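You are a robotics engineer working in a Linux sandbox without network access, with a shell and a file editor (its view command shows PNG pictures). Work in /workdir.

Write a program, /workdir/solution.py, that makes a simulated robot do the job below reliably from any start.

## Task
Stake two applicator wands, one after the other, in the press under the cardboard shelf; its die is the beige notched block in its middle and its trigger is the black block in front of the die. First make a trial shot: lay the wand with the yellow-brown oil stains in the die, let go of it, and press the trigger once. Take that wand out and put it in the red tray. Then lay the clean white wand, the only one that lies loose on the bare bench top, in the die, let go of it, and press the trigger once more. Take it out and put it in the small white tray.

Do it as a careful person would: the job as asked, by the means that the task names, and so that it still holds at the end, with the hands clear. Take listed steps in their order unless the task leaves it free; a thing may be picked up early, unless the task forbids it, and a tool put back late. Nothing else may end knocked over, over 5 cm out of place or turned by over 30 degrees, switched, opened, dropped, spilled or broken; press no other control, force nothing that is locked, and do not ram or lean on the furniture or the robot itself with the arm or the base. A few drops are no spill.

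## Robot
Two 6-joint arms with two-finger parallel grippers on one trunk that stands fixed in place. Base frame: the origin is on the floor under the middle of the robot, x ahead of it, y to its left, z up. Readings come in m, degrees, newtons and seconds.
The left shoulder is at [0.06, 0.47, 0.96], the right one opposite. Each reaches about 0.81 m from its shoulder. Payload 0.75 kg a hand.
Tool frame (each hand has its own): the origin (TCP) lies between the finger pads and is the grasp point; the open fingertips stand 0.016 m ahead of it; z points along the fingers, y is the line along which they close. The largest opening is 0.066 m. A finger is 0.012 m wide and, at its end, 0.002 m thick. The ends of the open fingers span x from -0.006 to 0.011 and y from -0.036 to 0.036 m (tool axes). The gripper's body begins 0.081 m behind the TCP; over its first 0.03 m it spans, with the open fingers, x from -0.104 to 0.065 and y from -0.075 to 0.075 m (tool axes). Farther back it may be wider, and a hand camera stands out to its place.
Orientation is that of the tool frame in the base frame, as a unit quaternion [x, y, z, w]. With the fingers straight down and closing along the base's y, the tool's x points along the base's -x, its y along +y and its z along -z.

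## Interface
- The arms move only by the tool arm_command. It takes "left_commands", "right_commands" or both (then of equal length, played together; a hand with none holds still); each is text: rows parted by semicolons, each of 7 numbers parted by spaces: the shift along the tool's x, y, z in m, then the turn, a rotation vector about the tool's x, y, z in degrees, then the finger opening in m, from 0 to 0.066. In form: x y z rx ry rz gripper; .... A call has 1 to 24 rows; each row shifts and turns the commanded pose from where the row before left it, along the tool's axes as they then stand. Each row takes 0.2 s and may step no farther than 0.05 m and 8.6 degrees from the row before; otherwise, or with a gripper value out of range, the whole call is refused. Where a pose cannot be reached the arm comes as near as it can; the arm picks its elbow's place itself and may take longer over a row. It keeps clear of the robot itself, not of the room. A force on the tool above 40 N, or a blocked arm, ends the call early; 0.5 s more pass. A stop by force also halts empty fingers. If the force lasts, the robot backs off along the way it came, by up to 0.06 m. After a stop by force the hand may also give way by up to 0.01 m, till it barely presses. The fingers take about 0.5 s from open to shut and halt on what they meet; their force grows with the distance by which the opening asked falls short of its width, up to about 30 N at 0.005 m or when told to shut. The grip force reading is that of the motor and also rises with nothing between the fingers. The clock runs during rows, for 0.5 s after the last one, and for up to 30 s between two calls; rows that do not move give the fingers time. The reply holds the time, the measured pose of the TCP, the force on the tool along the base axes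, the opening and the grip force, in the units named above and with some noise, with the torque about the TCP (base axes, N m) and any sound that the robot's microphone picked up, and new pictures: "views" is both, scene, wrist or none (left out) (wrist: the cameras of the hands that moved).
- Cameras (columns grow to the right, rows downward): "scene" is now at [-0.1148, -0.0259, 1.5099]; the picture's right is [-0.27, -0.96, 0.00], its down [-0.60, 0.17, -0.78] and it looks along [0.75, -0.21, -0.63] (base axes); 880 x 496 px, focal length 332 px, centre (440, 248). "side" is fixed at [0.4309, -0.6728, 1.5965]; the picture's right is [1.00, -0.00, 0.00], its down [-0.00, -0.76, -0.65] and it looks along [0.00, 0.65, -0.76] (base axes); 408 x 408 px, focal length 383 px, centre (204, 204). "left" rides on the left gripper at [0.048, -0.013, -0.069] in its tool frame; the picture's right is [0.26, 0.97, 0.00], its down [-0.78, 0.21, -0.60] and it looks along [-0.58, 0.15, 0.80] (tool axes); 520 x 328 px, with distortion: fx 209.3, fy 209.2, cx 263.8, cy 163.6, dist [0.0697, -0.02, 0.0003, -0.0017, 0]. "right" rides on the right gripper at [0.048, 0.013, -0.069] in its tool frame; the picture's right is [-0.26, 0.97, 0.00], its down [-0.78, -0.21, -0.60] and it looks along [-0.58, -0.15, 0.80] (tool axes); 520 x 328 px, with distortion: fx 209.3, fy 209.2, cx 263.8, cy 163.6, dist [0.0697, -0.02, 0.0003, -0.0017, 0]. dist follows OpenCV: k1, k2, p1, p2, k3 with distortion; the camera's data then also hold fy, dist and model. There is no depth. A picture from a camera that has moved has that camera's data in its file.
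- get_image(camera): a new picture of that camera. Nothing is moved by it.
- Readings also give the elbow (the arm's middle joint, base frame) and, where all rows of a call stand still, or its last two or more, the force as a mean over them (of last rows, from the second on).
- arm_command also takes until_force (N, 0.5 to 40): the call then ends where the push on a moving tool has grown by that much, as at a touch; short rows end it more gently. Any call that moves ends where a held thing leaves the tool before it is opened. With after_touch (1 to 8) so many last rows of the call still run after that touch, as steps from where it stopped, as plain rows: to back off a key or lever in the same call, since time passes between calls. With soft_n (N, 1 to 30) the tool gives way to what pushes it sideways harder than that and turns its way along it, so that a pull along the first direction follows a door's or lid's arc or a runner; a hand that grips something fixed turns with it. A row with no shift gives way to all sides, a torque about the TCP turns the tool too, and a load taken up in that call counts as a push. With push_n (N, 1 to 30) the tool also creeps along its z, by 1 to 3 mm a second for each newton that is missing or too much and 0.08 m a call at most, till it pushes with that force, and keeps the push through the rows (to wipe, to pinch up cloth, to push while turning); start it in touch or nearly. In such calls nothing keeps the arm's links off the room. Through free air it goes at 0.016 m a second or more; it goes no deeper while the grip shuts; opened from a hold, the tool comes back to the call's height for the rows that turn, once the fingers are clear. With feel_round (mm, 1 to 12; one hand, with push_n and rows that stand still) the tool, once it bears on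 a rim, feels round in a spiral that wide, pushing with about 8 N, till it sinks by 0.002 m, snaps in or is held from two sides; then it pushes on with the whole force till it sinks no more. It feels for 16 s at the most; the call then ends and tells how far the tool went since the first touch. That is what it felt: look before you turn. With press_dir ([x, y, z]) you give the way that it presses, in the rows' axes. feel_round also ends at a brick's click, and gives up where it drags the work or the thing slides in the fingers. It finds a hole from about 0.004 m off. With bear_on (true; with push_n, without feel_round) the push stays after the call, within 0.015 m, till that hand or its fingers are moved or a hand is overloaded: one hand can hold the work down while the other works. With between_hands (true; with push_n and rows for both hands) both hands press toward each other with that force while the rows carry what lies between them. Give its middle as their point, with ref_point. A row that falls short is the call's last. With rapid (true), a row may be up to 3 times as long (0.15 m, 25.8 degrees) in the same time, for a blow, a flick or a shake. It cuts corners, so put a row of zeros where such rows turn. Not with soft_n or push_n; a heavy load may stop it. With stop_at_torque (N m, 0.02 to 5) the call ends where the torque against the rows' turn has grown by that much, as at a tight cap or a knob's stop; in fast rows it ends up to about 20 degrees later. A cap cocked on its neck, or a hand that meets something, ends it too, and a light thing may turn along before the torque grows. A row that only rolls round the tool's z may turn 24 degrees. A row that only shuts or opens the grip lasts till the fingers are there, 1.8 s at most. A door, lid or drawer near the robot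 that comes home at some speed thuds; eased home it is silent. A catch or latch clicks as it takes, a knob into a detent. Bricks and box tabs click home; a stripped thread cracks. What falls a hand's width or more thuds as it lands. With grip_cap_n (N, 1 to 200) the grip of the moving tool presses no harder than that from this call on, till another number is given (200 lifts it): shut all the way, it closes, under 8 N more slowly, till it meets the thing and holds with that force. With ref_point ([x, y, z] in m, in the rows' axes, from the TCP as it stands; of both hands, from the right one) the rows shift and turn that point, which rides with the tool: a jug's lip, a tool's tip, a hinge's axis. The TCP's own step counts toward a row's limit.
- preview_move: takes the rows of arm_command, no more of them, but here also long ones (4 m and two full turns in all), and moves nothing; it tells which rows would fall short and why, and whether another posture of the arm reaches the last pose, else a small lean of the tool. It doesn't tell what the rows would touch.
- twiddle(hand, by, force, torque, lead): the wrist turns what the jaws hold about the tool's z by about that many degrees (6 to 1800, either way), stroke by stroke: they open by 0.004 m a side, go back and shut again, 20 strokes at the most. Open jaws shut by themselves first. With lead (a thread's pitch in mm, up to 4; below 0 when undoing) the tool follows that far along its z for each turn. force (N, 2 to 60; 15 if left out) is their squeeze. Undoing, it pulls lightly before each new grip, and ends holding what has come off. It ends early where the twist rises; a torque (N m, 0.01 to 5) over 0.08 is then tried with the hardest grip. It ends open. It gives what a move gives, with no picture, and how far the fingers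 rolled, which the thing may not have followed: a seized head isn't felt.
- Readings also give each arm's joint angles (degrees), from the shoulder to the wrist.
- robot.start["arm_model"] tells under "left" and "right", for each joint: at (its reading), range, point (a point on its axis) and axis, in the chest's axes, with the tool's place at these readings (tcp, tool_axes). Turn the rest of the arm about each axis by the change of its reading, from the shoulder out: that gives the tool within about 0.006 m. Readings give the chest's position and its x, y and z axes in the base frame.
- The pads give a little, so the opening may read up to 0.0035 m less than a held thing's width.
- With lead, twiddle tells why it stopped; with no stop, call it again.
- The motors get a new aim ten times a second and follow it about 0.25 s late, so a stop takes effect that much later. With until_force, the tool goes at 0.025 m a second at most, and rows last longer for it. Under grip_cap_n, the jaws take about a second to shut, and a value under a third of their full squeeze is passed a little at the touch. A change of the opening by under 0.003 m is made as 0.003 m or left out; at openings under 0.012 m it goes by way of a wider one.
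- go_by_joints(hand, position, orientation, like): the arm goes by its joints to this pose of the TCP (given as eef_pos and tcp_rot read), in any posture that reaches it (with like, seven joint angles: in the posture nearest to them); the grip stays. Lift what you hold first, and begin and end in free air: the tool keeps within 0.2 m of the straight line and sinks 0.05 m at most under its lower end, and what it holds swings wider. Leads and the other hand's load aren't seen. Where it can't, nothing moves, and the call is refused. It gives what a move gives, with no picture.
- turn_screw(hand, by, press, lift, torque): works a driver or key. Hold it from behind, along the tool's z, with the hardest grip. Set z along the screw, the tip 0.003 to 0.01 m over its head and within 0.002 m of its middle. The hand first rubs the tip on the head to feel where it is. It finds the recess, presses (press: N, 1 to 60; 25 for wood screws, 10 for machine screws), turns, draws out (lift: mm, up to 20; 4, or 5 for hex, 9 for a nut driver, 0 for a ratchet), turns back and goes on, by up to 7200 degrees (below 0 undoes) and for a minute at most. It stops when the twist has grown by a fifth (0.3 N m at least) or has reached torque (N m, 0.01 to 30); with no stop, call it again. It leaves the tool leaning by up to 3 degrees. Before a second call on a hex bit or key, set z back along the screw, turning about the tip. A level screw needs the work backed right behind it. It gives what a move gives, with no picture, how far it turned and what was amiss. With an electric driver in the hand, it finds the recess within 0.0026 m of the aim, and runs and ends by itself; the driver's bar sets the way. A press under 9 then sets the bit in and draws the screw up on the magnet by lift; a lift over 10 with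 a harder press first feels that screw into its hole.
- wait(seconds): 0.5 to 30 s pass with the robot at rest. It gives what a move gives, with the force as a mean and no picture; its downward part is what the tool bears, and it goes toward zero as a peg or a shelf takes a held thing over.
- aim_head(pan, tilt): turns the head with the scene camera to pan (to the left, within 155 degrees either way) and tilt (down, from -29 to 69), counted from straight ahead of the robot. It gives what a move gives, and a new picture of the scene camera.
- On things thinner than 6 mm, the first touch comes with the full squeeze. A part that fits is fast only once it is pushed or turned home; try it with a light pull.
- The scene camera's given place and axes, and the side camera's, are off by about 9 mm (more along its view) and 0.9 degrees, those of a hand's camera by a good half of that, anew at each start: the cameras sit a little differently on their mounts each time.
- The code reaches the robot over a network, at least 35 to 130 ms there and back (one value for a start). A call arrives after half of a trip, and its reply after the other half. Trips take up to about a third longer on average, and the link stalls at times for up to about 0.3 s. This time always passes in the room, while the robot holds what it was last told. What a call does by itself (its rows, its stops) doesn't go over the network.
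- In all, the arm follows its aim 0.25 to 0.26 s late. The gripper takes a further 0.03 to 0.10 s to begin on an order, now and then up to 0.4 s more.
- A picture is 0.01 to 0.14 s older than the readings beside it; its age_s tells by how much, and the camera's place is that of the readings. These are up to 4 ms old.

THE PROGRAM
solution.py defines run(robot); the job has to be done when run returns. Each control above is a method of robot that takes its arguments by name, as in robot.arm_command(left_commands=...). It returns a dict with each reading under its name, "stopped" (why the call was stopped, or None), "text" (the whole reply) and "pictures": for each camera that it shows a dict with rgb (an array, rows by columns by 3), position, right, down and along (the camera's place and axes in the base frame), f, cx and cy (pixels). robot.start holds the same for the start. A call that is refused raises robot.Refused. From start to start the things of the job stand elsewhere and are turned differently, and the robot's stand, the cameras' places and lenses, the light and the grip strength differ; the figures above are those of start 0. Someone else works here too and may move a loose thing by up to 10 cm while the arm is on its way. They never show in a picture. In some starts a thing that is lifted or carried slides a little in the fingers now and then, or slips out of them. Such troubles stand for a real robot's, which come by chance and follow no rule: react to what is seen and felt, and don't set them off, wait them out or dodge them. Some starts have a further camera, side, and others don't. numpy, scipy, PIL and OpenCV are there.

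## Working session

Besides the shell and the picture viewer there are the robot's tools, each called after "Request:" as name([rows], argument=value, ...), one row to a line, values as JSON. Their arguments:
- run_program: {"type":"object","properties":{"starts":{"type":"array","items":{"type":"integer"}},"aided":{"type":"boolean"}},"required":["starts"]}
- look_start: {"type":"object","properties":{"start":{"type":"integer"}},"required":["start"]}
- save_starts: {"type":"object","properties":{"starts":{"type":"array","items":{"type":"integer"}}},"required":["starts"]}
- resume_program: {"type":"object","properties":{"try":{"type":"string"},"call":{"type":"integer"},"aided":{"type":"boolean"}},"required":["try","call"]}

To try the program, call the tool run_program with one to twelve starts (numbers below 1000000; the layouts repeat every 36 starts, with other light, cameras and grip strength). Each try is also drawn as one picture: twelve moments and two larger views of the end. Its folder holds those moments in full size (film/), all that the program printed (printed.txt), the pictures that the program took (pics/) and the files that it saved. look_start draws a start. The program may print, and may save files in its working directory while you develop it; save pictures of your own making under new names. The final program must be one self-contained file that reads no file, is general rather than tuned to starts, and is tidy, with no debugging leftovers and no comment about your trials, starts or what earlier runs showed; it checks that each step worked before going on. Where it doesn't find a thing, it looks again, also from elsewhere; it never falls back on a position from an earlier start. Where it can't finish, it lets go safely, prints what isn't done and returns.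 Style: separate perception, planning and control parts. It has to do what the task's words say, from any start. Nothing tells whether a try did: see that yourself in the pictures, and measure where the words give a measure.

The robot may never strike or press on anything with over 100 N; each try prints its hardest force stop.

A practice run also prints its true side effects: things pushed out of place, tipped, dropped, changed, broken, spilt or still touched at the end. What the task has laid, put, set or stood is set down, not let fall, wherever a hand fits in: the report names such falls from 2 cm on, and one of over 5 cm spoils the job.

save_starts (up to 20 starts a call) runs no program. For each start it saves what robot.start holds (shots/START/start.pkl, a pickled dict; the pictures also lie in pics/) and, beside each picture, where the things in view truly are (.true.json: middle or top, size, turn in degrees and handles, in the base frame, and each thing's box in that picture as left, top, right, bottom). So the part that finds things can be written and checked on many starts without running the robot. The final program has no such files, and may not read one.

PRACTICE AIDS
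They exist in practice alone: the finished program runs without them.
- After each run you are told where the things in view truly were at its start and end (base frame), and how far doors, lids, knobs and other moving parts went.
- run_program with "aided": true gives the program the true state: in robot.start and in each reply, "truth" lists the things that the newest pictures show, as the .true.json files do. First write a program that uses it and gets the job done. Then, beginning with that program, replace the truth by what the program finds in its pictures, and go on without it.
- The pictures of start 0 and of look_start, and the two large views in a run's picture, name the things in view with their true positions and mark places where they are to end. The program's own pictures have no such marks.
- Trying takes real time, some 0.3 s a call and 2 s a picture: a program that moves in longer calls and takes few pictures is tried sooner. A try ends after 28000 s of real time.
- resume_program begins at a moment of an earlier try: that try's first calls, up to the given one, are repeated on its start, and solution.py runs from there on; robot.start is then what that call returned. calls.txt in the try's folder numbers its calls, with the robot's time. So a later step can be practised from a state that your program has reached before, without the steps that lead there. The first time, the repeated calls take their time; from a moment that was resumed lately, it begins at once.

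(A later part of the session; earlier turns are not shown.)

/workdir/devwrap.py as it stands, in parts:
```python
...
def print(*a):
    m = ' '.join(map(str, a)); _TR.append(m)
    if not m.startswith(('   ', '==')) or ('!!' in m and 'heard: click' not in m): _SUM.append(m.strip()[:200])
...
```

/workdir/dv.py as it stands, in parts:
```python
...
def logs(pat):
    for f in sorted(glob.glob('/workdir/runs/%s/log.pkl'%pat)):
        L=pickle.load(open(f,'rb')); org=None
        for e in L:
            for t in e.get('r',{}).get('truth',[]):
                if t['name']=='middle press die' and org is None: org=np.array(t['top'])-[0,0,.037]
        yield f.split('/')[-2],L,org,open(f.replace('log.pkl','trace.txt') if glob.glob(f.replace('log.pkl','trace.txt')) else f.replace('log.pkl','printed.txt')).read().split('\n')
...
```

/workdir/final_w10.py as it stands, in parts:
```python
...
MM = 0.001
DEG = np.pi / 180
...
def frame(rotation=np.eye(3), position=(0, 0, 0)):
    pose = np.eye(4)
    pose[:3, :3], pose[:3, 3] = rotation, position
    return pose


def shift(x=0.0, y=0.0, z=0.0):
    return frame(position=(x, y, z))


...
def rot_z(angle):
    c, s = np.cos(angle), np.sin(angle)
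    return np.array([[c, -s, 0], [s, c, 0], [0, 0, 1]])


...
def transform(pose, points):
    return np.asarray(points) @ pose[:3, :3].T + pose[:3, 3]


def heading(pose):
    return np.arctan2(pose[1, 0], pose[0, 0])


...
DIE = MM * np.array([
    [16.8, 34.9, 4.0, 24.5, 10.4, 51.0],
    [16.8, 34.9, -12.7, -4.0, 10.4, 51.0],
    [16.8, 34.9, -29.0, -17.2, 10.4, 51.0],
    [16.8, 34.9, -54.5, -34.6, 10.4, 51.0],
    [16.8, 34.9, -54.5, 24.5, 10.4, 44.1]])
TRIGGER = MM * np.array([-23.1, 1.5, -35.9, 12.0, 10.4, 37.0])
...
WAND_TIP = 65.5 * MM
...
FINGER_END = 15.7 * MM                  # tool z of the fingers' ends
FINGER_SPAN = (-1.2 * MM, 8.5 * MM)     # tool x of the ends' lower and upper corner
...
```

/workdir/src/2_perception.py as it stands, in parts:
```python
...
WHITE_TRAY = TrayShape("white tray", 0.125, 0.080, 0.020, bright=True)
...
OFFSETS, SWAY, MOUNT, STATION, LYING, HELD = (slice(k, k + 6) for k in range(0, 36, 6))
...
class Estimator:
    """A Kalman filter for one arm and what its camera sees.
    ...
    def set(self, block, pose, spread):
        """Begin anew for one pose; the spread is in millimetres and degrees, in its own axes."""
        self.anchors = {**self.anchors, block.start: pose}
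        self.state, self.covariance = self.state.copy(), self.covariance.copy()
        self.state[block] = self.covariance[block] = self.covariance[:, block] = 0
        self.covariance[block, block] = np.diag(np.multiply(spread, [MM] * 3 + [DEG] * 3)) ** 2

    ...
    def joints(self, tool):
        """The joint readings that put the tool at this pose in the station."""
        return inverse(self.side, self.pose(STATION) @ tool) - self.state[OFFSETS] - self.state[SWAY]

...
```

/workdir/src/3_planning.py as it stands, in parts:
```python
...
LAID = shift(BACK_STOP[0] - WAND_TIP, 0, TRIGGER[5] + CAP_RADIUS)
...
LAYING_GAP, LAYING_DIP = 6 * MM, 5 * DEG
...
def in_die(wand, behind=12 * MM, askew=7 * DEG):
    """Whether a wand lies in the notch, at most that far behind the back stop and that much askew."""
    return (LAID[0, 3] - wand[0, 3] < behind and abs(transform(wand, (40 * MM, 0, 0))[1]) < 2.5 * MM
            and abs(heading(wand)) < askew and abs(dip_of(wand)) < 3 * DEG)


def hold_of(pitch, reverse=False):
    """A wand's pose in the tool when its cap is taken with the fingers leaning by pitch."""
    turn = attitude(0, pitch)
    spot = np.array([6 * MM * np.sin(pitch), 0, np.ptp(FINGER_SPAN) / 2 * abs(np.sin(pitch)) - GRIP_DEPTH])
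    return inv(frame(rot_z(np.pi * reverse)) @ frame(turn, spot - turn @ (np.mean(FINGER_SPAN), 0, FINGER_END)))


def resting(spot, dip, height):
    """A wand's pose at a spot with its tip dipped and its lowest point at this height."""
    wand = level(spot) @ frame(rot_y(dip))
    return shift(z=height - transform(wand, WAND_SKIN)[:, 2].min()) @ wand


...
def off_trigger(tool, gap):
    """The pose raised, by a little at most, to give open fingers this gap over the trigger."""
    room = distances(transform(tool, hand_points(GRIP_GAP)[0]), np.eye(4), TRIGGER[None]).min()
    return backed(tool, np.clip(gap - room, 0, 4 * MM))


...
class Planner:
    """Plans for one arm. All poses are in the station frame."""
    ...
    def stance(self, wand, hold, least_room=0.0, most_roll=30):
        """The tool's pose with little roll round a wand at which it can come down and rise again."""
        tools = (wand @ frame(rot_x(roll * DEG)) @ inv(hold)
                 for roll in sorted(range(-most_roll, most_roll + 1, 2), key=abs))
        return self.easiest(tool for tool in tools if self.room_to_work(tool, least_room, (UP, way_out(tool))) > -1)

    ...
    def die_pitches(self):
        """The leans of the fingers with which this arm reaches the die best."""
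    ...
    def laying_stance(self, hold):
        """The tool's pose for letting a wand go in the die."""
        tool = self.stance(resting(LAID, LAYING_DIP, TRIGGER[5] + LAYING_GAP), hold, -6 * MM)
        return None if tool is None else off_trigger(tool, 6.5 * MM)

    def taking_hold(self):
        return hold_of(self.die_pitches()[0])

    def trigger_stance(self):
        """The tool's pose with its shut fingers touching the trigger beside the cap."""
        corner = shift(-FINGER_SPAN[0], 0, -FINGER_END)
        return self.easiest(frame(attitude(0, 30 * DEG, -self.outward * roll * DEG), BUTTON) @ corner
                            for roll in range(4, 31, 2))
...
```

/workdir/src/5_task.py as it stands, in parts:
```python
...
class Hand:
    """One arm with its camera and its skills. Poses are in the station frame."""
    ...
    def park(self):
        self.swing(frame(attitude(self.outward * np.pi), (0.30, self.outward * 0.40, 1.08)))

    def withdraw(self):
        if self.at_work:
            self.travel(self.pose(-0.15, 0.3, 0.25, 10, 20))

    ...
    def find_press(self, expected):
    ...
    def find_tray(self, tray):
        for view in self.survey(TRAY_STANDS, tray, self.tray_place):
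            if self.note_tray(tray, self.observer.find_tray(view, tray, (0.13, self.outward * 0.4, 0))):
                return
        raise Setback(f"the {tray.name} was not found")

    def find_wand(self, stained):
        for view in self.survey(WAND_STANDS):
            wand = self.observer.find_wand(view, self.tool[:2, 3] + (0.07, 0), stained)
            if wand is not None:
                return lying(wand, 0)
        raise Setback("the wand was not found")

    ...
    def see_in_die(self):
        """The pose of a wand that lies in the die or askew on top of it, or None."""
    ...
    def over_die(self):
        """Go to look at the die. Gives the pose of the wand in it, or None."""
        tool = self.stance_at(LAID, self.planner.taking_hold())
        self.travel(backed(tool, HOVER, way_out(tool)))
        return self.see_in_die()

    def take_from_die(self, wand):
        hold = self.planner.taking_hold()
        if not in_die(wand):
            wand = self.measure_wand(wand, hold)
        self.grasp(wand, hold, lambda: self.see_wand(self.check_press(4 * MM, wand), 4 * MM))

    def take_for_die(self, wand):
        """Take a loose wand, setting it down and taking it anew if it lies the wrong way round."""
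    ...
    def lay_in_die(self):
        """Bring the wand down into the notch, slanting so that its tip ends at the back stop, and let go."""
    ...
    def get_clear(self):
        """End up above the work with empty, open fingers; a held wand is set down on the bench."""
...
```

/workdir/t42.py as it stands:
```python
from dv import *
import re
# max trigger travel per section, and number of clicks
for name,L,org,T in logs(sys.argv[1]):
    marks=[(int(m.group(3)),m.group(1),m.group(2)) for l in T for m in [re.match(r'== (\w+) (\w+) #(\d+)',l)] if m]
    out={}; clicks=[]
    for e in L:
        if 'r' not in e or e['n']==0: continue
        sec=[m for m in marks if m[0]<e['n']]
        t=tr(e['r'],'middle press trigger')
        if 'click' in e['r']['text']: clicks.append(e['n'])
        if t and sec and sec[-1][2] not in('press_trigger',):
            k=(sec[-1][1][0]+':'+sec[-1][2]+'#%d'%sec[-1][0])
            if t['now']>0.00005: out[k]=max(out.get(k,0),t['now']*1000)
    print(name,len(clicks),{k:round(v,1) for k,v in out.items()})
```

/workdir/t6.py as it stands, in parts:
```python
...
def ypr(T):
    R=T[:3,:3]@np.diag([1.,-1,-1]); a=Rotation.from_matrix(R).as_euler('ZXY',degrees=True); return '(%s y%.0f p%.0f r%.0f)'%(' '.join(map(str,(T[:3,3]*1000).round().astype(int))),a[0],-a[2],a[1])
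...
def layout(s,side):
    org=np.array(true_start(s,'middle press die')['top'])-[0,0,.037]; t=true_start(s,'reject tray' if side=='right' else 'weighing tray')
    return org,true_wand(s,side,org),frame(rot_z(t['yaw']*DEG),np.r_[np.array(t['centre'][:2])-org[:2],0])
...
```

View /workdir/tmp/seq.png

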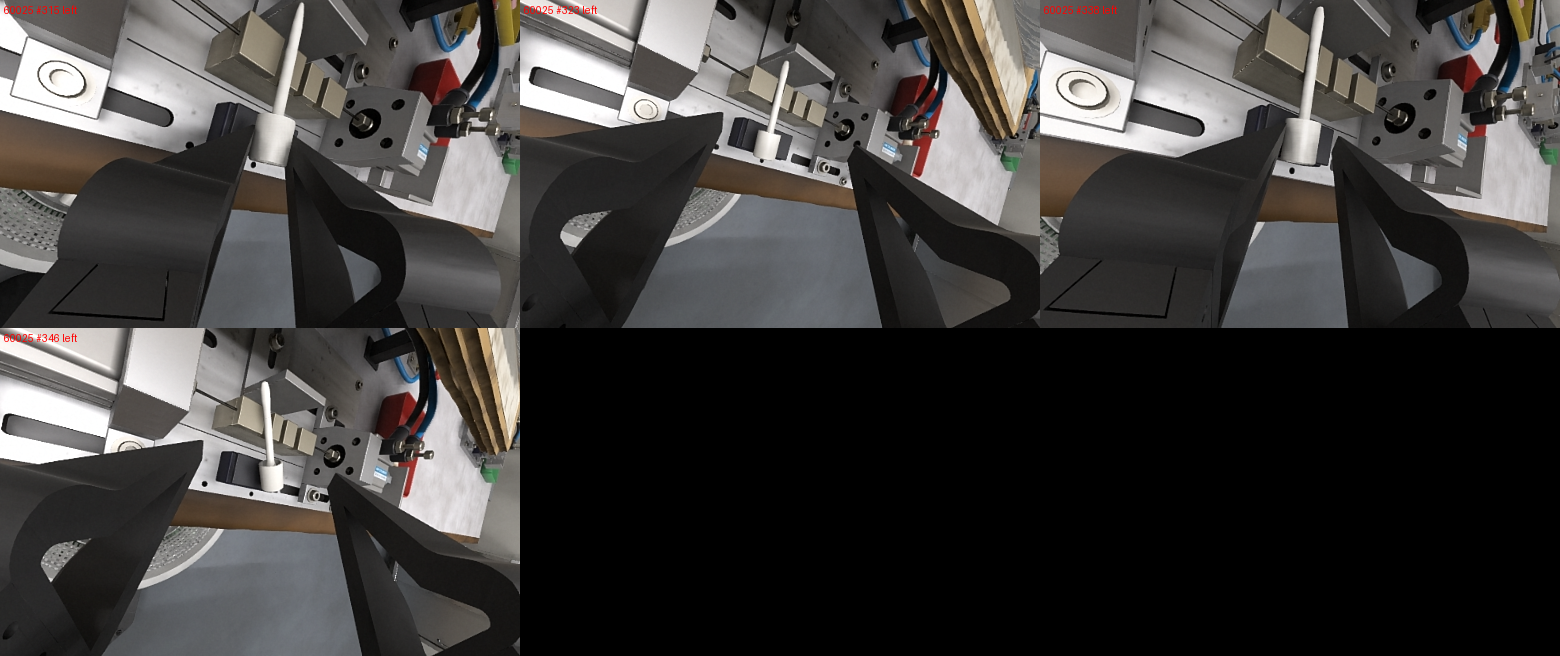

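```bash
cd /workdir && python - <<'E'
def sub(f,a,b):
    s=open(f).read(); assert s.count(a)==1,(f,a,s.count(a)); open(f,'w').write(s.replace(a,b))
PL,T='src/3_planning.py','src/5_task.py'
sub(PL,'''        """The tool's pose for letting a wand go in the die."""
        tool = self.stance(resting(LAID, LAYING_DIP, TRIGGER[5] + LAYING_GAP), hold, -6 * MM)
        return None if tool is None else off_trigger(tool, 6.5 * MM)
''','''        """The tool's pose for letting a wand go in the die.

        The cap slides out along the fingers, so the hand is swung round the notch till their ends are in line with it.
        """
        tool = self.stance(resting(LAID, LAYING_DIP, TRIGGER[5] + LAYING_GAP), hold, -6 * MM)
        if tool is None:
            return None
        notch = shift(DIE[0, :2].mean())
        x, y, _ = transform(inv(notch) @ tool, (FINGER_SPAN[0], 0, FINGER_END))
        return off_trigger(notch @ frame(rot_z(-np.arctan(y / x))) @ inv(notch) @ tool, 5.5 * MM)
''')
sub(PL,'''np.clip(gap - room, 0, 4 * MM))''','''np.clip(gap - room, 0, 3.3 * MM))''')
E
cat > t79.py <<'E'
from t6 import *
for s,side in ((11,'left'),(8,'left'),(0,'left'),(4,'right'),(0,'right')):
    org,W,place=layout(s,side); est=Estimator(side,st); est.set(STATION,shift(*org),(1,)*6); P=Planner(est)
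    for deep in (-3,0,2):
        h=hold_of(P.die_pitches()[0]+LAYING_DIP)@shift(z=deep*MM); T=P.laying_stance(h); w=T@h
        print(s,side,deep,ypr(T),'e%.0f'%(est.joints(T)[2]/DEG),(w[:3,3]*1000).round(1),'h%.1f'%(heading(w)/DEG),(transform(w,(.04,0,0))*1000).round(1),(transform(w,(WAND_TIP,0,0))*1000).round(1))
E
python t79.py
cat > exp34.py <<'E'

# ---- experiment: lays from the bench, left hand only ----
def _run(robot):
    right,left=Hand(robot,'right'),Hand(robot,'left'); left.park(); right.park(); hand=left
    _S['cur']=hand.side; hand.find_press(shift(0.51,0,0.75)); hand.find_tray(WHITE_TRAY); wand=None; res=[]; fails=0; N=8
    while len(res)<N and fails<4:
        try:
            if wand is not None:
                hand.take_from_die(wand); hand.get_clear()
            hand.take_for_die(hand.find_wand(False))
            hand.lay_in_die(); wand=hand.see_in_die()
            res.append('lost' if wand is None else '%.1f/%.1f/%.1f%s'%(heading(wand)/DEG,wand[1,3]/MM,wand[0,3]/MM,'' if in_die(wand,2.3*MM) else '!'))
        except Setback as s:
            fails+=1; print('   setback',s); res.append('S'); N+=1
            try: hand.get_clear(); wand=hand.over_die()
            except Setback: break
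    hand.withdraw()
    _SUM.clear(); _SUM.append('%s clicks %d'%(' '.join(res),hand.arm.clicks))
E
./mk.sh dev exp34.py
```

```text
11 left -3 (-22 7 63 y2 p34 r-30) e30 [-14.2   0.8  52.9] h-1.1 [25.6  0.  49.4] [51.  -0.5 47.2]
11 left 0 (-22 7 62 y-0 p34 r-30) e31 [-14.1   2.2  53.8] h-3.2 [25.6  0.  50.3] [51.  -1.4 48. ]
11 left 2 (-22 7 62 y-2 p34 r-30) e32 [-14.1   3.2  55.4] h-4.6 [25.6  0.  51.9] [51.  -2.  49.7]
8 left -3 (-22 4 64 y1 p35 r-18) e39 [-14.2   0.5  52.9] h-0.7 [25.6  0.  49.4] [51.  -0.3 47.2]
8 left 0 (-22 4 62 y-0 p35 r-18) e40 [-14.2   1.4  52.9] h-2.0 [25.6  0.  49.4] [51.  -0.9 47.2]
8 left 2 (-23 4 60 y-1 p35 r-18) e40 [-14.2   2.   52.9] h-2.8 [25.6  0.  49.4] [51.  -1.2 47.2]
0 left -3 (-22 1 65 y0 p35 r-6) e38 [-14.2   0.2  52.9] h-0.2 [25.6  0.  49.4] [51.1 -0.1 47.2]
0 left 0 (-22 1 62 y-0 p35 r-6) e38 [-14.2   0.5  52.9] h-0.7 [25.6  0.  49.4] [51.  -0.3 47.2]
0 left 2 (-23 1 60 y-0 p35 r-6) e39 [-14.2   0.7  52.9] h-1.0 [25.6  0.  49.4] [51.  -0.4 47.2]
4 right -3 (-22 -2 65 y-1 p35 r10) e37 [-14.2  -0.3  52.9] h0.4 [25.6 -0.  49.4] [51.1  0.2 47.2]
4 right 0 (-22 -2 62 y0 p35 r10) e38 [-14.2  -0.8  52.9] h1.1 [25.6 -0.  49.4] [51.   0.5 47.2]
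4 right 2 (-23 -3 60 y1 p35 r12) e41 [-14.2  -1.3  52.9] h1.9 [25.6 -0.  49.4] [51.   0.8 47.2]
0 right -3 (-22 0 65 y-0 p35 r0) e63 [-14.2   0.   52.9] h0.0 [25.6  0.  49.4] [51.1  0.  47.2]
0 right 0 (-22 0 62 y-0 p35 r0) e63 [-14.2   0.   52.9] h0.0 [25.6  0.  49.4] [51.1  0.  47.2]
0 right 2 (-23 0 60 y-0 p35 r0) e64 [-14.2   0.   52.9] h0.0 [25.6  0.  49.4] [51.1  0.  47.2]
1694 solution.py
```

Request:
run_program(starts=[60025,60043,60020], aided=true)

```text
start 60025: the program ran to its end; ended at 968 s after 591 calls; force stops 0; side effects: none; picture: runs/043_start60025/film.png
truly, at the start (base frame, m): oil-stained wand middle [0.515, -0.397, 0.759], turned 0.0 degrees; middle press die top [0.535, -0.093, 0.787], turned -90.0 degrees; middle press trigger middle [0.524, -0.105, 0.785], slid to -0.0 (shut 0.0, open 0.003); reject tray middle [0.627, -0.394, 0.767], turned -1.0 degrees; applicator wand middle [0.545, 0.216, 0.759], turned -71.0 degrees; weighing tray middle [0.65, 0.285, 0.76], turned 0.0 degrees; staking pin middle [0.561, -0.172, 0.796], slid to -0.0 (shut 0.0, open 0.006); flocked tip middle [0.511, 0.205, 0.759], turned -71.0 degrees; masking tape roll middle [0.654, 0.158, 0.803], turned -20.0 degrees; square bottle cap middle [0.535, 0.327, 0.763], turned -42.0 degrees; wide tape roll middle [0.653, 0.156, 0.772], turned -70.0 degrees; wand stem middle [0.746, 0.069, 0.905], turned 128.0 degrees; wand stem middle [0.746, -0.048, 0.905], turned 146.0 degrees; wand stem middle [0.758, 0.019, 0.905], turned 118.0 degrees; wand stem middle [0.744, 0.045, 0.905], turned -72.0 degrees; wand stem middle [0.771, -0.049, 0.905], turned 178.0 degrees
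truly, at the end (base frame, m): oil-stained wand middle [0.515, -0.397, 0.759], turned 0.0 degrees; middle press die top [0.535, -0.093, 0.787], turned -90.0 degrees; middle press trigger middle [0.524, -0.105, 0.785], slid to -0.0 (shut 0.0, open 0.003); reject tray middle [0.627, -0.394, 0.767], turned -1.0 degrees; applicator wand middle [0.535, -0.096, 0.799], turned 96.0 degrees; weighing tray middle [0.65, 0.285, 0.76], turned 0.0 degrees; square bottle cap middle [0.535, 0.327, 0.763], turned -42.0 degrees; masking tape roll middle [0.654, 0.158, 0.803], turned -20.0 degrees; wide tape roll middle [0.653, 0.156, 0.772], turned -70.0 degrees; staking pin middle [0.561, -0.039, 0.796], slid to -0.0 (shut 0.0, open 0.006); wand stem middle [0.746, 0.069, 0.905], turned 128.0 degrees; fan head middle [0.592, 0.522, 0.878], turned to -0.0 degrees (shut 0.0, open 45.0); fan rotor middle [0.592, 0.528, 0.88], turned to 0.0 degrees (shut 0.0, open 360.0); flocked tip middle [0.569, -0.092, 0.803], turned 95.0 degrees; wand stem middle [0.744, 0.045, 0.905], turned -72.0 degrees; tissue pack middle [0.667, 0.402, 0.767], turned -8.0 degrees
truly, parts that move: middle press trigger slides from 0 (shut) to 3 (open) mm: -0 at the start, -0 to 1.5 on the way, -0 at the end; staking pin slides from 0 (shut) to 6 (open) mm: -0 at the start, -0 to 4.9 on the way, -0 at the end; fan head turns from 0 (shut) to 45 (open) degrees: -0 at the start, -0 to -0 on the way, -0 at the end; fan rotor turns from 0 (shut) to 360 (open) degrees: 0 at the start, 0 to 0 on the way, 0 at the end; fan switch slides from 0 (shut) to 12 (open) mm: 0 at the start, 0 to 0 on the way, 0 at the end
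2.1/-2.9/-14.1 S 1.5/-2.4/-17.0! 0.4/-0.8/-16.5 5.0/-4.4/-14.5 4.1/-3.9/-15.0 2.6/-3.6/-13.8 4.1/-4.0/-14.4 6.5/-6.6/-15.3! clicks 0 | calls 591 cpu 96

start 60043: the program ran to its end; ended at 808 s after 508 calls; force stops 1, the hardest at 40 N; side effects: none; picture: runs/043_start60043/film.png
truly, at the start (base frame, m): oil-stained wand middle [0.515, -0.397, 0.759], turned 0.0 degrees; middle press die top [0.535, -0.093, 0.787], turned -90.0 degrees; middle press trigger middle [0.524, -0.105, 0.785], slid to -0.0 (shut 0.0, open 0.003); reject tray middle [0.644, -0.401, 0.767], turned 146.0 degrees; applicator wand middle [0.545, 0.216, 0.759], turned -71.0 degrees; weighing tray middle [0.65, 0.285, 0.76], turned 0.0 degrees; staking pin middle [0.561, -0.172, 0.796], slid to -0.0 (shut 0.0, open 0.006); flocked tip middle [0.511, 0.205, 0.759], turned -71.0 degrees; masking tape roll middle [0.654, 0.158, 0.803], turned -20.0 degrees; square bottle cap middle [0.535, 0.327, 0.763], turned -42.0 degrees; wide tape roll middle [0.653, 0.156, 0.772], turned -70.0 degrees; wand stem middle [0.746, 0.069, 0.905], turned 128.0 degrees; wand stem middle [0.746, -0.048, 0.905], turned 146.0 degrees; wand stem middle [0.758, 0.019, 0.905], turned 118.0 degrees; wand stem middle [0.744, 0.045, 0.905], turned -72.0 degrees
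truly, at the end (base frame, m): oil-stained wand middle [0.515, -0.397, 0.759], turned 0.0 degrees; middle press die top [0.535, -0.093, 0.787], turned -90.0 degrees; middle press trigger middle [0.524, -0.105, 0.785], slid to -0.0 (shut 0.0, open 0.003); reject tray middle [0.644, -0.401, 0.767], turned 146.0 degrees; applicator wand middle [0.536, -0.094, 0.796], turned -87.0 degrees; weighing tray middle [0.65, 0.285, 0.76], turned 0.0 degrees; square bottle cap middle [0.535, 0.327, 0.763], turned -42.0 degrees; masking tape roll middle [0.654, 0.158, 0.803], turned -20.0 degrees; wide tape roll middle [0.653, 0.156, 0.772], turned -70.0 degrees; staking pin middle [0.561, -0.039, 0.796], slid to -0.0 (shut 0.0, open 0.006); wand stem middle [0.746, 0.069, 0.905], turned 128.0 degrees; fan head middle [0.592, 0.522, 0.878], turned to -0.0 degrees (shut 0.0, open 45.0); fan rotor middle [0.592, 0.528, 0.88], turned to 0.0 degrees (shut 0.0, open 360.0); flocked tip middle [0.571, -0.092, 0.796], turned -85.0 degrees; wand stem middle [0.744, 0.045, 0.905], turned -72.0 degrees; tissue pack middle [0.667, 0.402, 0.767], turned -8.0 degrees
truly, parts that move: middle press trigger slides from 0 (shut) to 3 (open) mm: -0 at the start, -0 to 3 on the way, -0 at the end; staking pin slides from 0 (shut) to 6 (open) mm: -0 at the start, -0 to 6 on the way, -0 at the end; fan head turns from 0 (shut) to 45 (open) degrees: -0 at the start, -0 to -0 on the way, -0 at the end; fan rotor turns from 0 (shut) to 360 (open) degrees: 0 at the start, 0 to 0 on the way, 0 at the end; fan switch slides from 0 (shut) to 12 (open) mm: 0 at the start, 0 to 0 on the way, 0 at the end
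-1.1/0.6/-15.6 4.0/-4.1/-14.2 S S -2.8/1.0/-14.5 -1.7/0.4/-13.9 2.3/-2.8/-14.1 S -1.3/0.6/-14.8 S clicks 2 | calls 508 cpu 77

start 60020: the program ran to its end; ended at 1112 s after 794 calls; force stops 0; side effects: none; picture: runs/043_start60020/film.png
truly, at the start (base frame, m): oil-stained wand middle [0.515, -0.347, 0.759], turned 0.0 degrees; middle press die top [0.535, -0.043, 0.787], turned -90.0 degrees; middle press trigger middle [0.524, -0.055, 0.785], slid to -0.0 (shut 0.0, open 0.003); reject tray middle [0.714, -0.452, 0.767], turned 142.0 degrees; applicator wand middle [0.544, 0.266, 0.759], turned -71.0 degrees; weighing tray middle [0.65, 0.335, 0.76], turned 0.0 degrees; flocked tip middle [0.511, 0.255, 0.759], turned -71.0 degrees; staking pin middle [0.561, -0.122, 0.796], slid to -0.0 (shut 0.0, open 0.006); masking tape roll middle [0.654, 0.208, 0.803], turned -20.0 degrees; square bottle cap middle [0.535, 0.377, 0.763], turned -42.0 degrees; wide tape roll middle [0.653, 0.206, 0.772], turned -70.0 degrees; wand stem middle [0.746, 0.119, 0.905], turned 128.0 degrees; wand stem middle [0.758, 0.07, 0.905], turned 118.0 degrees; wand stem middle [0.744, 0.095, 0.905], turned -72.0 degrees; wand stem middle [0.746, 0.002, 0.905], turned 146.0 degrees
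truly, at the end (base frame, m): oil-stained wand middle [0.515, -0.347, 0.759], turned 0.0 degrees; middle press die top [0.535, -0.043, 0.787], turned -90.0 degrees; middle press trigger middle [0.524, -0.055, 0.785], slid to -0.0 (shut 0.0, open 0.003); reject tray middle [0.714, -0.452, 0.767], turned 142.0 degrees; applicator wand middle [0.536, -0.044, 0.796], turned 91.0 degrees; weighing tray middle [0.65, 0.335, 0.76], turned 0.0 degrees; square bottle cap middle [0.535, 0.377, 0.763], turned -42.0 degrees; masking tape roll middle [0.654, 0.208, 0.803], turned -20.0 degrees; wide tape roll middle [0.653, 0.206, 0.772], turned -70.0 degrees; staking pin middle [0.561, 0.011, 0.796], slid to -0.0 (shut 0.0, open 0.006); wand stem middle [0.746, 0.119, 0.905], turned 128.0 degrees; flocked tip middle [0.515, -0.382, 0.759], turned 0.0 degrees; fan head middle [0.592, 0.572, 0.878], turned to -0.0 degrees (shut 0.0, open 45.0); fan rotor middle [0.592, 0.578, 0.88], turned to 0.0 degrees (shut 0.0, open 360.0); flocked tip middle [0.571, -0.043, 0.796], turned 91.0 degrees; tissue pack middle [0.667, 0.452, 0.767], turned -8.0 degrees
truly, parts that move: middle press trigger slides from 0 (shut) to 3 (open) mm: -0 at the start, -0 to 0.2 on the way, -0 at the end; staking pin slides from 0 (shut) to 6 (open) mm: -0 at the start, -0 to -0 on the way, -0 at the end; fan head turns from 0 (shut) to 45 (open) degrees: -0 at the start, -0 to -0 on the way, -0 at the end; fan rotor turns from 0 (shut) to 360 (open) degrees: 0 at the start, 0 to 0 on the way, 0 at the end; fan switch slides from 0 (shut) to 12 (open) mm: 0 at the start, 0 to 0 on the way, 0 at the end
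-0.4/-0.0/-14.3 -0.8/-0.4/-14.0 1.0/-1.8/-14.5 -0.2/-0.4/-14.6 1.5/-1.6/-14.3 0.2/-0.5/-14.9 S 0.7/-0.7/-14.0 0.8/-1.4/-14.2 clicks 0 | calls 794 cpu 126
```

```bash
cd /workdir && python t42.py "043*"; grep -n -B16 -A4 "setback\|!!" runs/043_start60043/trace.txt | grep -v "press q" | cut -c1-170 | head -150
```

```text
043_start60020 0 {'l:take_from_die#289': 0.2, 'l:take_from_die#590': 0.2, 'l:take_from_die#606': 0.2}
043_start60025 0 {'l:take_from_die#184': 1.5, 'l:take_from_die#251': 0.1, 'l:take_from_die#385': 0.4, 'l:take_from_die#455': 0.1}
043_start60043 2 {'l:take_from_die#90': 0.1, 'l:take_from_die#181': 0.8, 'l:take_from_die#201': 2.7, 'l:take_from_die#421': 0.3, 'l:take_from_die#489': 3.0}
172-   #161 lying q0.73 ([-14.2  -4.1  46. ] h4.0 d0.1) true [ 1 -2 46] err [ 1.2 -1.  -0. ] tilt 90 intool [-34.9  -3.   64.7]
173-== left take_from_die #161
174-   #163 slide(1) ([-22.8  13.7  80.1] y-0 p35 r-30) err [1.8 0.9 0.6] rot 0.2 e38
176-   #164 lying q0.78 ([-14.3  -4.   46. ] h3.8 d0.1) true [ 1 -2 46] err [ 1.2 -0.9 -0.1] tilt 90 intool [-17.8  -1.7  36.5]
177-   #165 creep ask [ -2.2  -5.8 -10.3] got [-2.1 -5.6 -9.3]
178-   #166 creep ask [-0.1 -2.  -4.1] got [-0.  -1.5 -5.2]
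179-   #166 sink(2) ([-22.8   6.3  67.1] y-0 p35 r-30) err [ 0.1  1.1 -0.1] rot 0.7 e35
181-   #167 lying q0.80 ([-14.3  -4.   46. ] h3.8 d0.1) true [ 1 -2 46] err [ 1.2 -0.9 -0. ] tilt 90 intool [-6.9 -0.6 24.5]
182-   #168 creep ask [-0.2 -5.2 -7.4] got [ 0.6 -6.1 -7. ]
183-   #169 creep ask [-0.8 -0.4 -2.8] got [ 0.3  0.4 -2.4]
184-   #169 sink(2) ([-22.8   0.5  57.1] y-0 p35 r-30) err [1.1 1.1 0.8] rot 1.0 e30
186-   #171 lying q0.50 ([-14.2  -4.1  45.9] h3.8 d0.2) true [ 2 -2 47] err [ 0.2 -1.  -1.1] tilt 91 intool [-4.7 -5.2 17.9]
187-   #172 fingers -> 15.5 force 9.4
188:   setback the fingers missed the cap
189-== left get_clear #172
190-   #177 lift_off(4) got [ 0.6 -0.7  5.7] e29
191-   #178 slide(1) ([-19.3  25.3 109.2] y0 p35 r-30) err [ 1.7 -0.5  1.9] rot 0.4 e41
192-== left over_die #179
--
197-   #183 slide(1) ([-22.9  14.8  80.1] y-0 p35 r-30) err [1.5 0.2 1. ] rot 0.1 e39
199-   #184 lying q0.79 ([-14.4  -3.   46. ] h2.9 d0.1) true [ 1 -1 46] err [ 1.1 -1.2 -0.1] tilt 90 intool [-17.5  -2.7  36.3]
200-   #185 creep ask [ -2.   -4.9 -10.4] got [ -1.9  -4.1 -11.4]
201-   #186 creep ask [-0.1 -3.  -2.8] got [ 1.6 -2.4 -0.9]
202-   #187 creep ask [-1.7 -0.8 -2.2] got [-2.5 -0.3 -3.9]
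203-   #187 sink(3) ([-22.9   7.3  67.1] y0 p35 r-30) err [-0.8  0.5 -1.6] rot 1.2 e34
205-   #188 lying q0.76 ([-14.4  -3.   46. ] h2.9 d0.1) true [ 1 -1 46] err [ 1.1 -1.1 -0.1] tilt 90 intool [-5.1 -0.6 23.5]
206-   #189 creep ask [ 0.6 -4.5 -6.4] got [ 0.5 -3.5 -7.2]
207-   #190 creep ask [ 0.1 -2.2 -1.4] got [ 0.9 -2.9  0.1]
208-   #191 creep ask [-0.7  0.7 -1.4] got [-0.2 -0.3 -1.7]
209-   #191 sink(3) ([-22.9   1.5  57.1] y0 p35 r-30) err [ 0.6 -1.  -0.2] rot 0.5 e31
211-   #193 lying q0.23 ([-14.4  -3.   45.9] h3.0 d0.2) true [ 2 -3 48] err [ 0.1  0.8 -2.1] tilt 94 intool [-5.8 -9.5 18.7]
212-   #193 lyingN q0.31 ([-14.4  -3.   45.9] h3.0 d0.2) true [ 2 -3 48] err [ 0.1  0.8 -2.1] tilt 94 intool [-5.8 -9.5 18.7]
213:   #194 !! stopped in row 4 (left hand): the force on the tool passed its limit at 40 N (the readings are from after the stop); the commanded pose is now the measured
214-   #195 fingers -> 15.2 force 9.9
215:   setback the fingers missed the cap
216-== left get_clear #195
217-   #197 lift_off(1) got [ 0.2 -0.5  7.9] e30
218-   #198 slide(1) ([-19.6  26.9 106.5] y1 p35 r-29) err [ 0.1 -1.3  9.2] rot 1.0 e42
219-== left over_die #199
220-   #200 travel(1) ([-22.8  30.5  98.8] y-0 p35 r-30) err [-1.   0.1 -2.1] rot 0.2 e46
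222-   #201 lying q0.77 ([-14.1  -2.9  46. ] h2.9 d0.1) true [ 2 -1 46] err [ 0.4 -1.1 -0. ] tilt 90 intool [-26.5   4.   55.4]
223-== left take_from_die #201
224-   #203 slide(1) ([-22.6  14.9  80.1] y-0 p35 r-30) err [0.  0.2 7.1] rot 0.8 e40
226-   #204 lying q0.75 ([-14.1  -2.9  46. ] h2.9 d0.1) true [ 2 -1 46] err [ 0.4 -1.1 -0.1] tilt 90 intool [-19.2  -6.3  41.6]
227-   #205 creep ask [ -0.1  -3.7 -14.5] got [ -0.   -4.1 -15.1]
228-   #206 creep ask [-0.1 -2.5 -4.5] got [ 0.1 -2.3 -3.9]
229-   #207 creep ask [-0.2 -1.  -1.8] got [ 0.4 -1.  -2.1]
230-   #207 sink(3) ([-22.6   7.3  67.1] y0 p35 r-30) err [ 0.5  0.  -0.3] rot 0.8 e34
232-   #208 lying q0.77 ([-14.   -2.9  46. ] h2.9 d0.1) true [ 2 -1 46] err [ 0.5 -1.1 -0.1] tilt 90 intool [-6.8 -1.4 23.4]
233-   #209 creep ask [-0.8 -4.2 -7.1] got [-0.9 -4.1 -6.8]
234-   #210 creep ask [ 0.1 -1.4 -2.6] got [ 0.5 -1.2 -2.2]
235-   #210 sink(2) ([-22.6   1.6  57.1] y0 p35 r-30) err [0.5 0.4 0.7] rot 1.0 e31
236:   #211 !! None heard: click
238-   #212 lying q0.38 ([-14.   -2.8  46. ] h2.8 d0.1) true [ 1 -1 45] err [ 1.4 -1.   1. ] tilt 87 intool [ 1.2  0.8 12.5]
239-   #212 lyingN q0.50 ([-14.   -2.8  46. ] h2.8 d0.1) true [ 1 -1 45] err [ 1.4 -1.   1. ] tilt 87 intool [ 1.2  0.8 12.5]
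240-   #213 fingers -> 17.4 force 9.2
--
467-   #405 slide(1) ([-22.7  15.   80.1] y0 p35 r-30) err [2.1 0.4 7.1] rot 0.6 e39
469-   #406 lying q0.75 ([-14.2  -2.8  45.9] h2.3 d0.1) true [ 2 -1 46] err [ 0.3 -1.2 -0.1] tilt 90 intool [-21.6  -5.9  40.4]
470-   #407 creep ask [ -2.7  -4.1 -14.6] got [ -2.5  -5.  -14.8]
471-   #408 creep ask [-0.2 -1.9 -4.8] got [-0.1 -1.4 -5. ]
472-   #409 creep ask [-0.1 -1.3 -1.1] got [ 0.5 -1.1 -0.3]
473-   #409 sink(3) ([-22.7   7.5  67.1] y0 p35 r-30) err [0.5 0.3 0.8] rot 1.4 e33
475-   #410 lying q0.78 ([-14.2  -2.8  45.9] h2.1 d0.2) true [ 2 -1 46] err [ 0.3 -1.1 -0.2] tilt 90 intool [-7.  -1.5 24.5]
476-   #411 creep ask [-0.4 -4.  -7.8] got [-0.7 -3.2 -7.4]
477-   #412 creep ask [ 0.3 -2.3 -2.9] got [ 0.3 -1.5 -2.9]
478-   #412 sink(2) ([-22.7   1.8  57. ] y-0 p35 r-30) err [0.1 1.  0.4] rot 1.3 e31
480-   #414 lying q0.75 ([-14.2  -2.8  45.8] h2.1 d0.3) true [ 2 -2 46] err [ 0.3 -0.2 -0.3] tilt 90 intool [-2.7 -3.8 16.7]
481-   #415 fingers -> 16.3 force 9.4
482-   #417 lift_off(2) got [0.4 1.7 2.6] e31
483:   #418 !! stopped in row 4 (left hand): the held thing left the tool; the commanded pose is now the measured one stopped in row 4 (left hand): the held thing left th
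484:   setback the wand slipped out of the fingers
485-== left get_clear #418
486-== left over_die #419
487-   #420 travel(1) ([-22.8  30.5  98.8] y-0 p35 r-30) err [ 1.9 -1.   7.8] rot 0.4 e45
--
570-   #489 lying q0.82 ([-14.8   0.6  45.9] h-1.3 d0.1) true [ 1  1 46] err [ 0.6 -0.8 -0.1] tilt 90 intool [-37.9 -11.2  67.9]
571-== left take_from_die #489
572-   #491 slide(1) ([-23.   18.6  80.1] y-1 p35 r-30) err [ 1.3 -0.6  6.7] rot 0.5 e41
574-   #492 lying q0.77 ([-15.    0.6  45.8] h-1.4 d0.2) true [ 1  1 46] err [ 0.5 -0.8 -0.2] tilt 90 intool [-20.4  -6.2  40.5]
575-   #493 creep ask [ -1.7  -3.4 -14.4] got [  0.1  -2.8 -13.9]
576-   #494 creep ask [-1.9 -3.3 -5.1] got [-1.3 -2.7 -4.6]
577-   #495 creep ask [-0.6 -1.4 -2.1] got [-0.6 -1.1 -3.1]
578-   #495 sink(3) ([-23.3  11.1  67. ] y-1 p35 r-30) err [-0.1  0.4 -1. ] rot 1.7 e36
580-   #496 lying q0.81 ([-15.    0.6  45.8] h-1.4 d0.2) true [ 1  1 46] err [ 0.5 -0.8 -0.3] tilt 90 intool [-5.5 -0.5 23.7]
581-   #497 creep ask [ 0.2 -4.4 -6.7] got [-0.1 -4.4 -5.6]
582-   #498 creep ask [ 0.2 -1.1 -3. ] got [ 0.3 -0.5 -2.9]
583-   #498 sink(2) ([-23.4   5.3  57. ] y-1 p35 r-30) err [0.1 0.8 0.5] rot 1.6 e33
585-   #500 lying q0.79 ([-15.    0.6  45.8] h-1.4 d0.2) true [ 1  1 46] err [ 0.5 -0.8 -0.2] tilt 90 intool [-2.1 -3.1 16.7]
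586:   #501 !! None heard: click
587-   #501 fingers -> 14.4 force 9.5
588:   setback the fingers missed the cap
589-== left get_clear #501
590-   #503 lift_off(1) got [ 0.7 -0.1  3.3] e32
591-   #504 slide(1) ([-23.4  29.  104.4] y-1 p34 r-29) err [ 1.7 -1.4  6.9] rot 0.6 e43
592-== left over_die #505
```

```bash
cd /workdir && grep -n -B12 -A3 "setback\|!!" runs/043_start60025/trace.txt runs/043_start60020/trace.txt -h | grep -v "press q" | cut -c1-170 | head -60; python - <<'E'
from dv import *
for name,L,org,T in logs('043_start60025'):
    for e in L:
        if 'r' in e:
            for t in e['r'].get('truth',[]):
                if t['name'] in('staking pin','middle press trigger') and t['now']>.0009: print(e['n'],t['name'],t['now'],[l for l in e['r']['text'].split('\n') if 'heard' in l])
E
```

```text
105-   #96 creep ask [ 0.2 -2.8 -3.2] got [-0.6 -5.  -1.4]
106-   #97 creep ask [ 0.8  1.9 -2.3] got [ 0.5  0.9 -3.4]
107-   #97 sink(3) ([-22.7   7.4  67.1] y-0 p35 r-30) err [-0.4 -0.9 -1. ] rot 0.7 e32
109-   #98 lying q0.76 ([-14.1  -2.8  45.9] h2.0 d0.1) true [ 2 -2 46] err [ 0.3 -0.3 -0.1] tilt 90 intool [-5.6 -2.1 23.2]
110-   #99 creep ask [ 0.  -3.2 -6.9] got [ 1.2 -1.3 -7.7]
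111-   #100 creep ask [-1.2 -3.3 -1.6] got [-0.7 -2.8  0.6]
112-   #101 creep ask [-0.5 -0.5 -2.1] got [-1.6 -0.7 -2.6]
113-   #101 sink(3) ([-22.7   1.7  57.1] y-0 p35 r-30) err [-1.  -0.2 -0.4] rot 0.8 e29
115-   #103 lying q0.72 ([-14.2  -2.8  45.9] h2.1 d-0.0) true [ 2 -2 46] err [ 0.3 -0.2 -0.1] tilt 90 intool [ 0.2 -2.9 16.4]
116-   #104 fingers -> 15.6 force 10.3
117:   setback the fingers missed the cap
118-== left get_clear #104
119-   #107 lift_off(2) got [-0.5 -1.3  4.1] e28
120-   #108 slide(1) ([-23.1  25.9 106.9] y1 p35 r-30) err [ 0.8 -0.2  2.9] rot 0.4 e41
--
501-   #594 creep ask [-1.1 -2.9 -8.3] got [-0.4 -3.3 -8.3]
502-   #595 creep ask [-0.7 -0.3 -2.7] got [-1.1 -1.  -2. ]
503-   #596 creep ask [ 0.5  0.6 -1.1] got [ 0.9 -0.  -1.2]
504-   #596 sink(3) ([-23.6   4.3  66.4] y0 p35 r-14) err [ 0.4 -0.6 -0.1] rot 0.3 e37
506-   #597 lying q0.74 ([-15.   -0.3  46.2] h0.1 d0.1) true [ 1  0 46] err [ 0.5 -0.3  0.1] tilt 90 intool [-5.3 -1.3 21.6]
507-   #598 creep ask [-0.5 -0.9 -7.4] got [-0.2 -0.3 -7. ]
508-   #599 creep ask [-0.3 -1.1 -2.7] got [-1.5 -1.1 -2.9]
509-   #599 sink(2) ([-23.6   1.9  56.5] y0 p35 r-14) err [-1.2  0.2  0.1] rot 0.8 e36
511-   #601 lying q0.74 ([-15.   -0.2  46.2] h0.1 d0.1) true [ 1  0 46] err [ 0.5 -0.2  0.2] tilt 90 intool [-2.6 -2.6 17.2]
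512-   #602 fingers -> 15.2 force 10.1
513:   setback the fingers missed the cap
514-== left get_clear #602
515-== left over_die #604
516-   #605 travel(1) ([-22.8  13.4  99.8] y0 p35 r-14) err [ 1.3 -1.3  2.5] rot 0.3 e40
195 middle press trigger 0.0015 []
195 staking pin 0.0049 []
195 staking pin 0.0048 []
```

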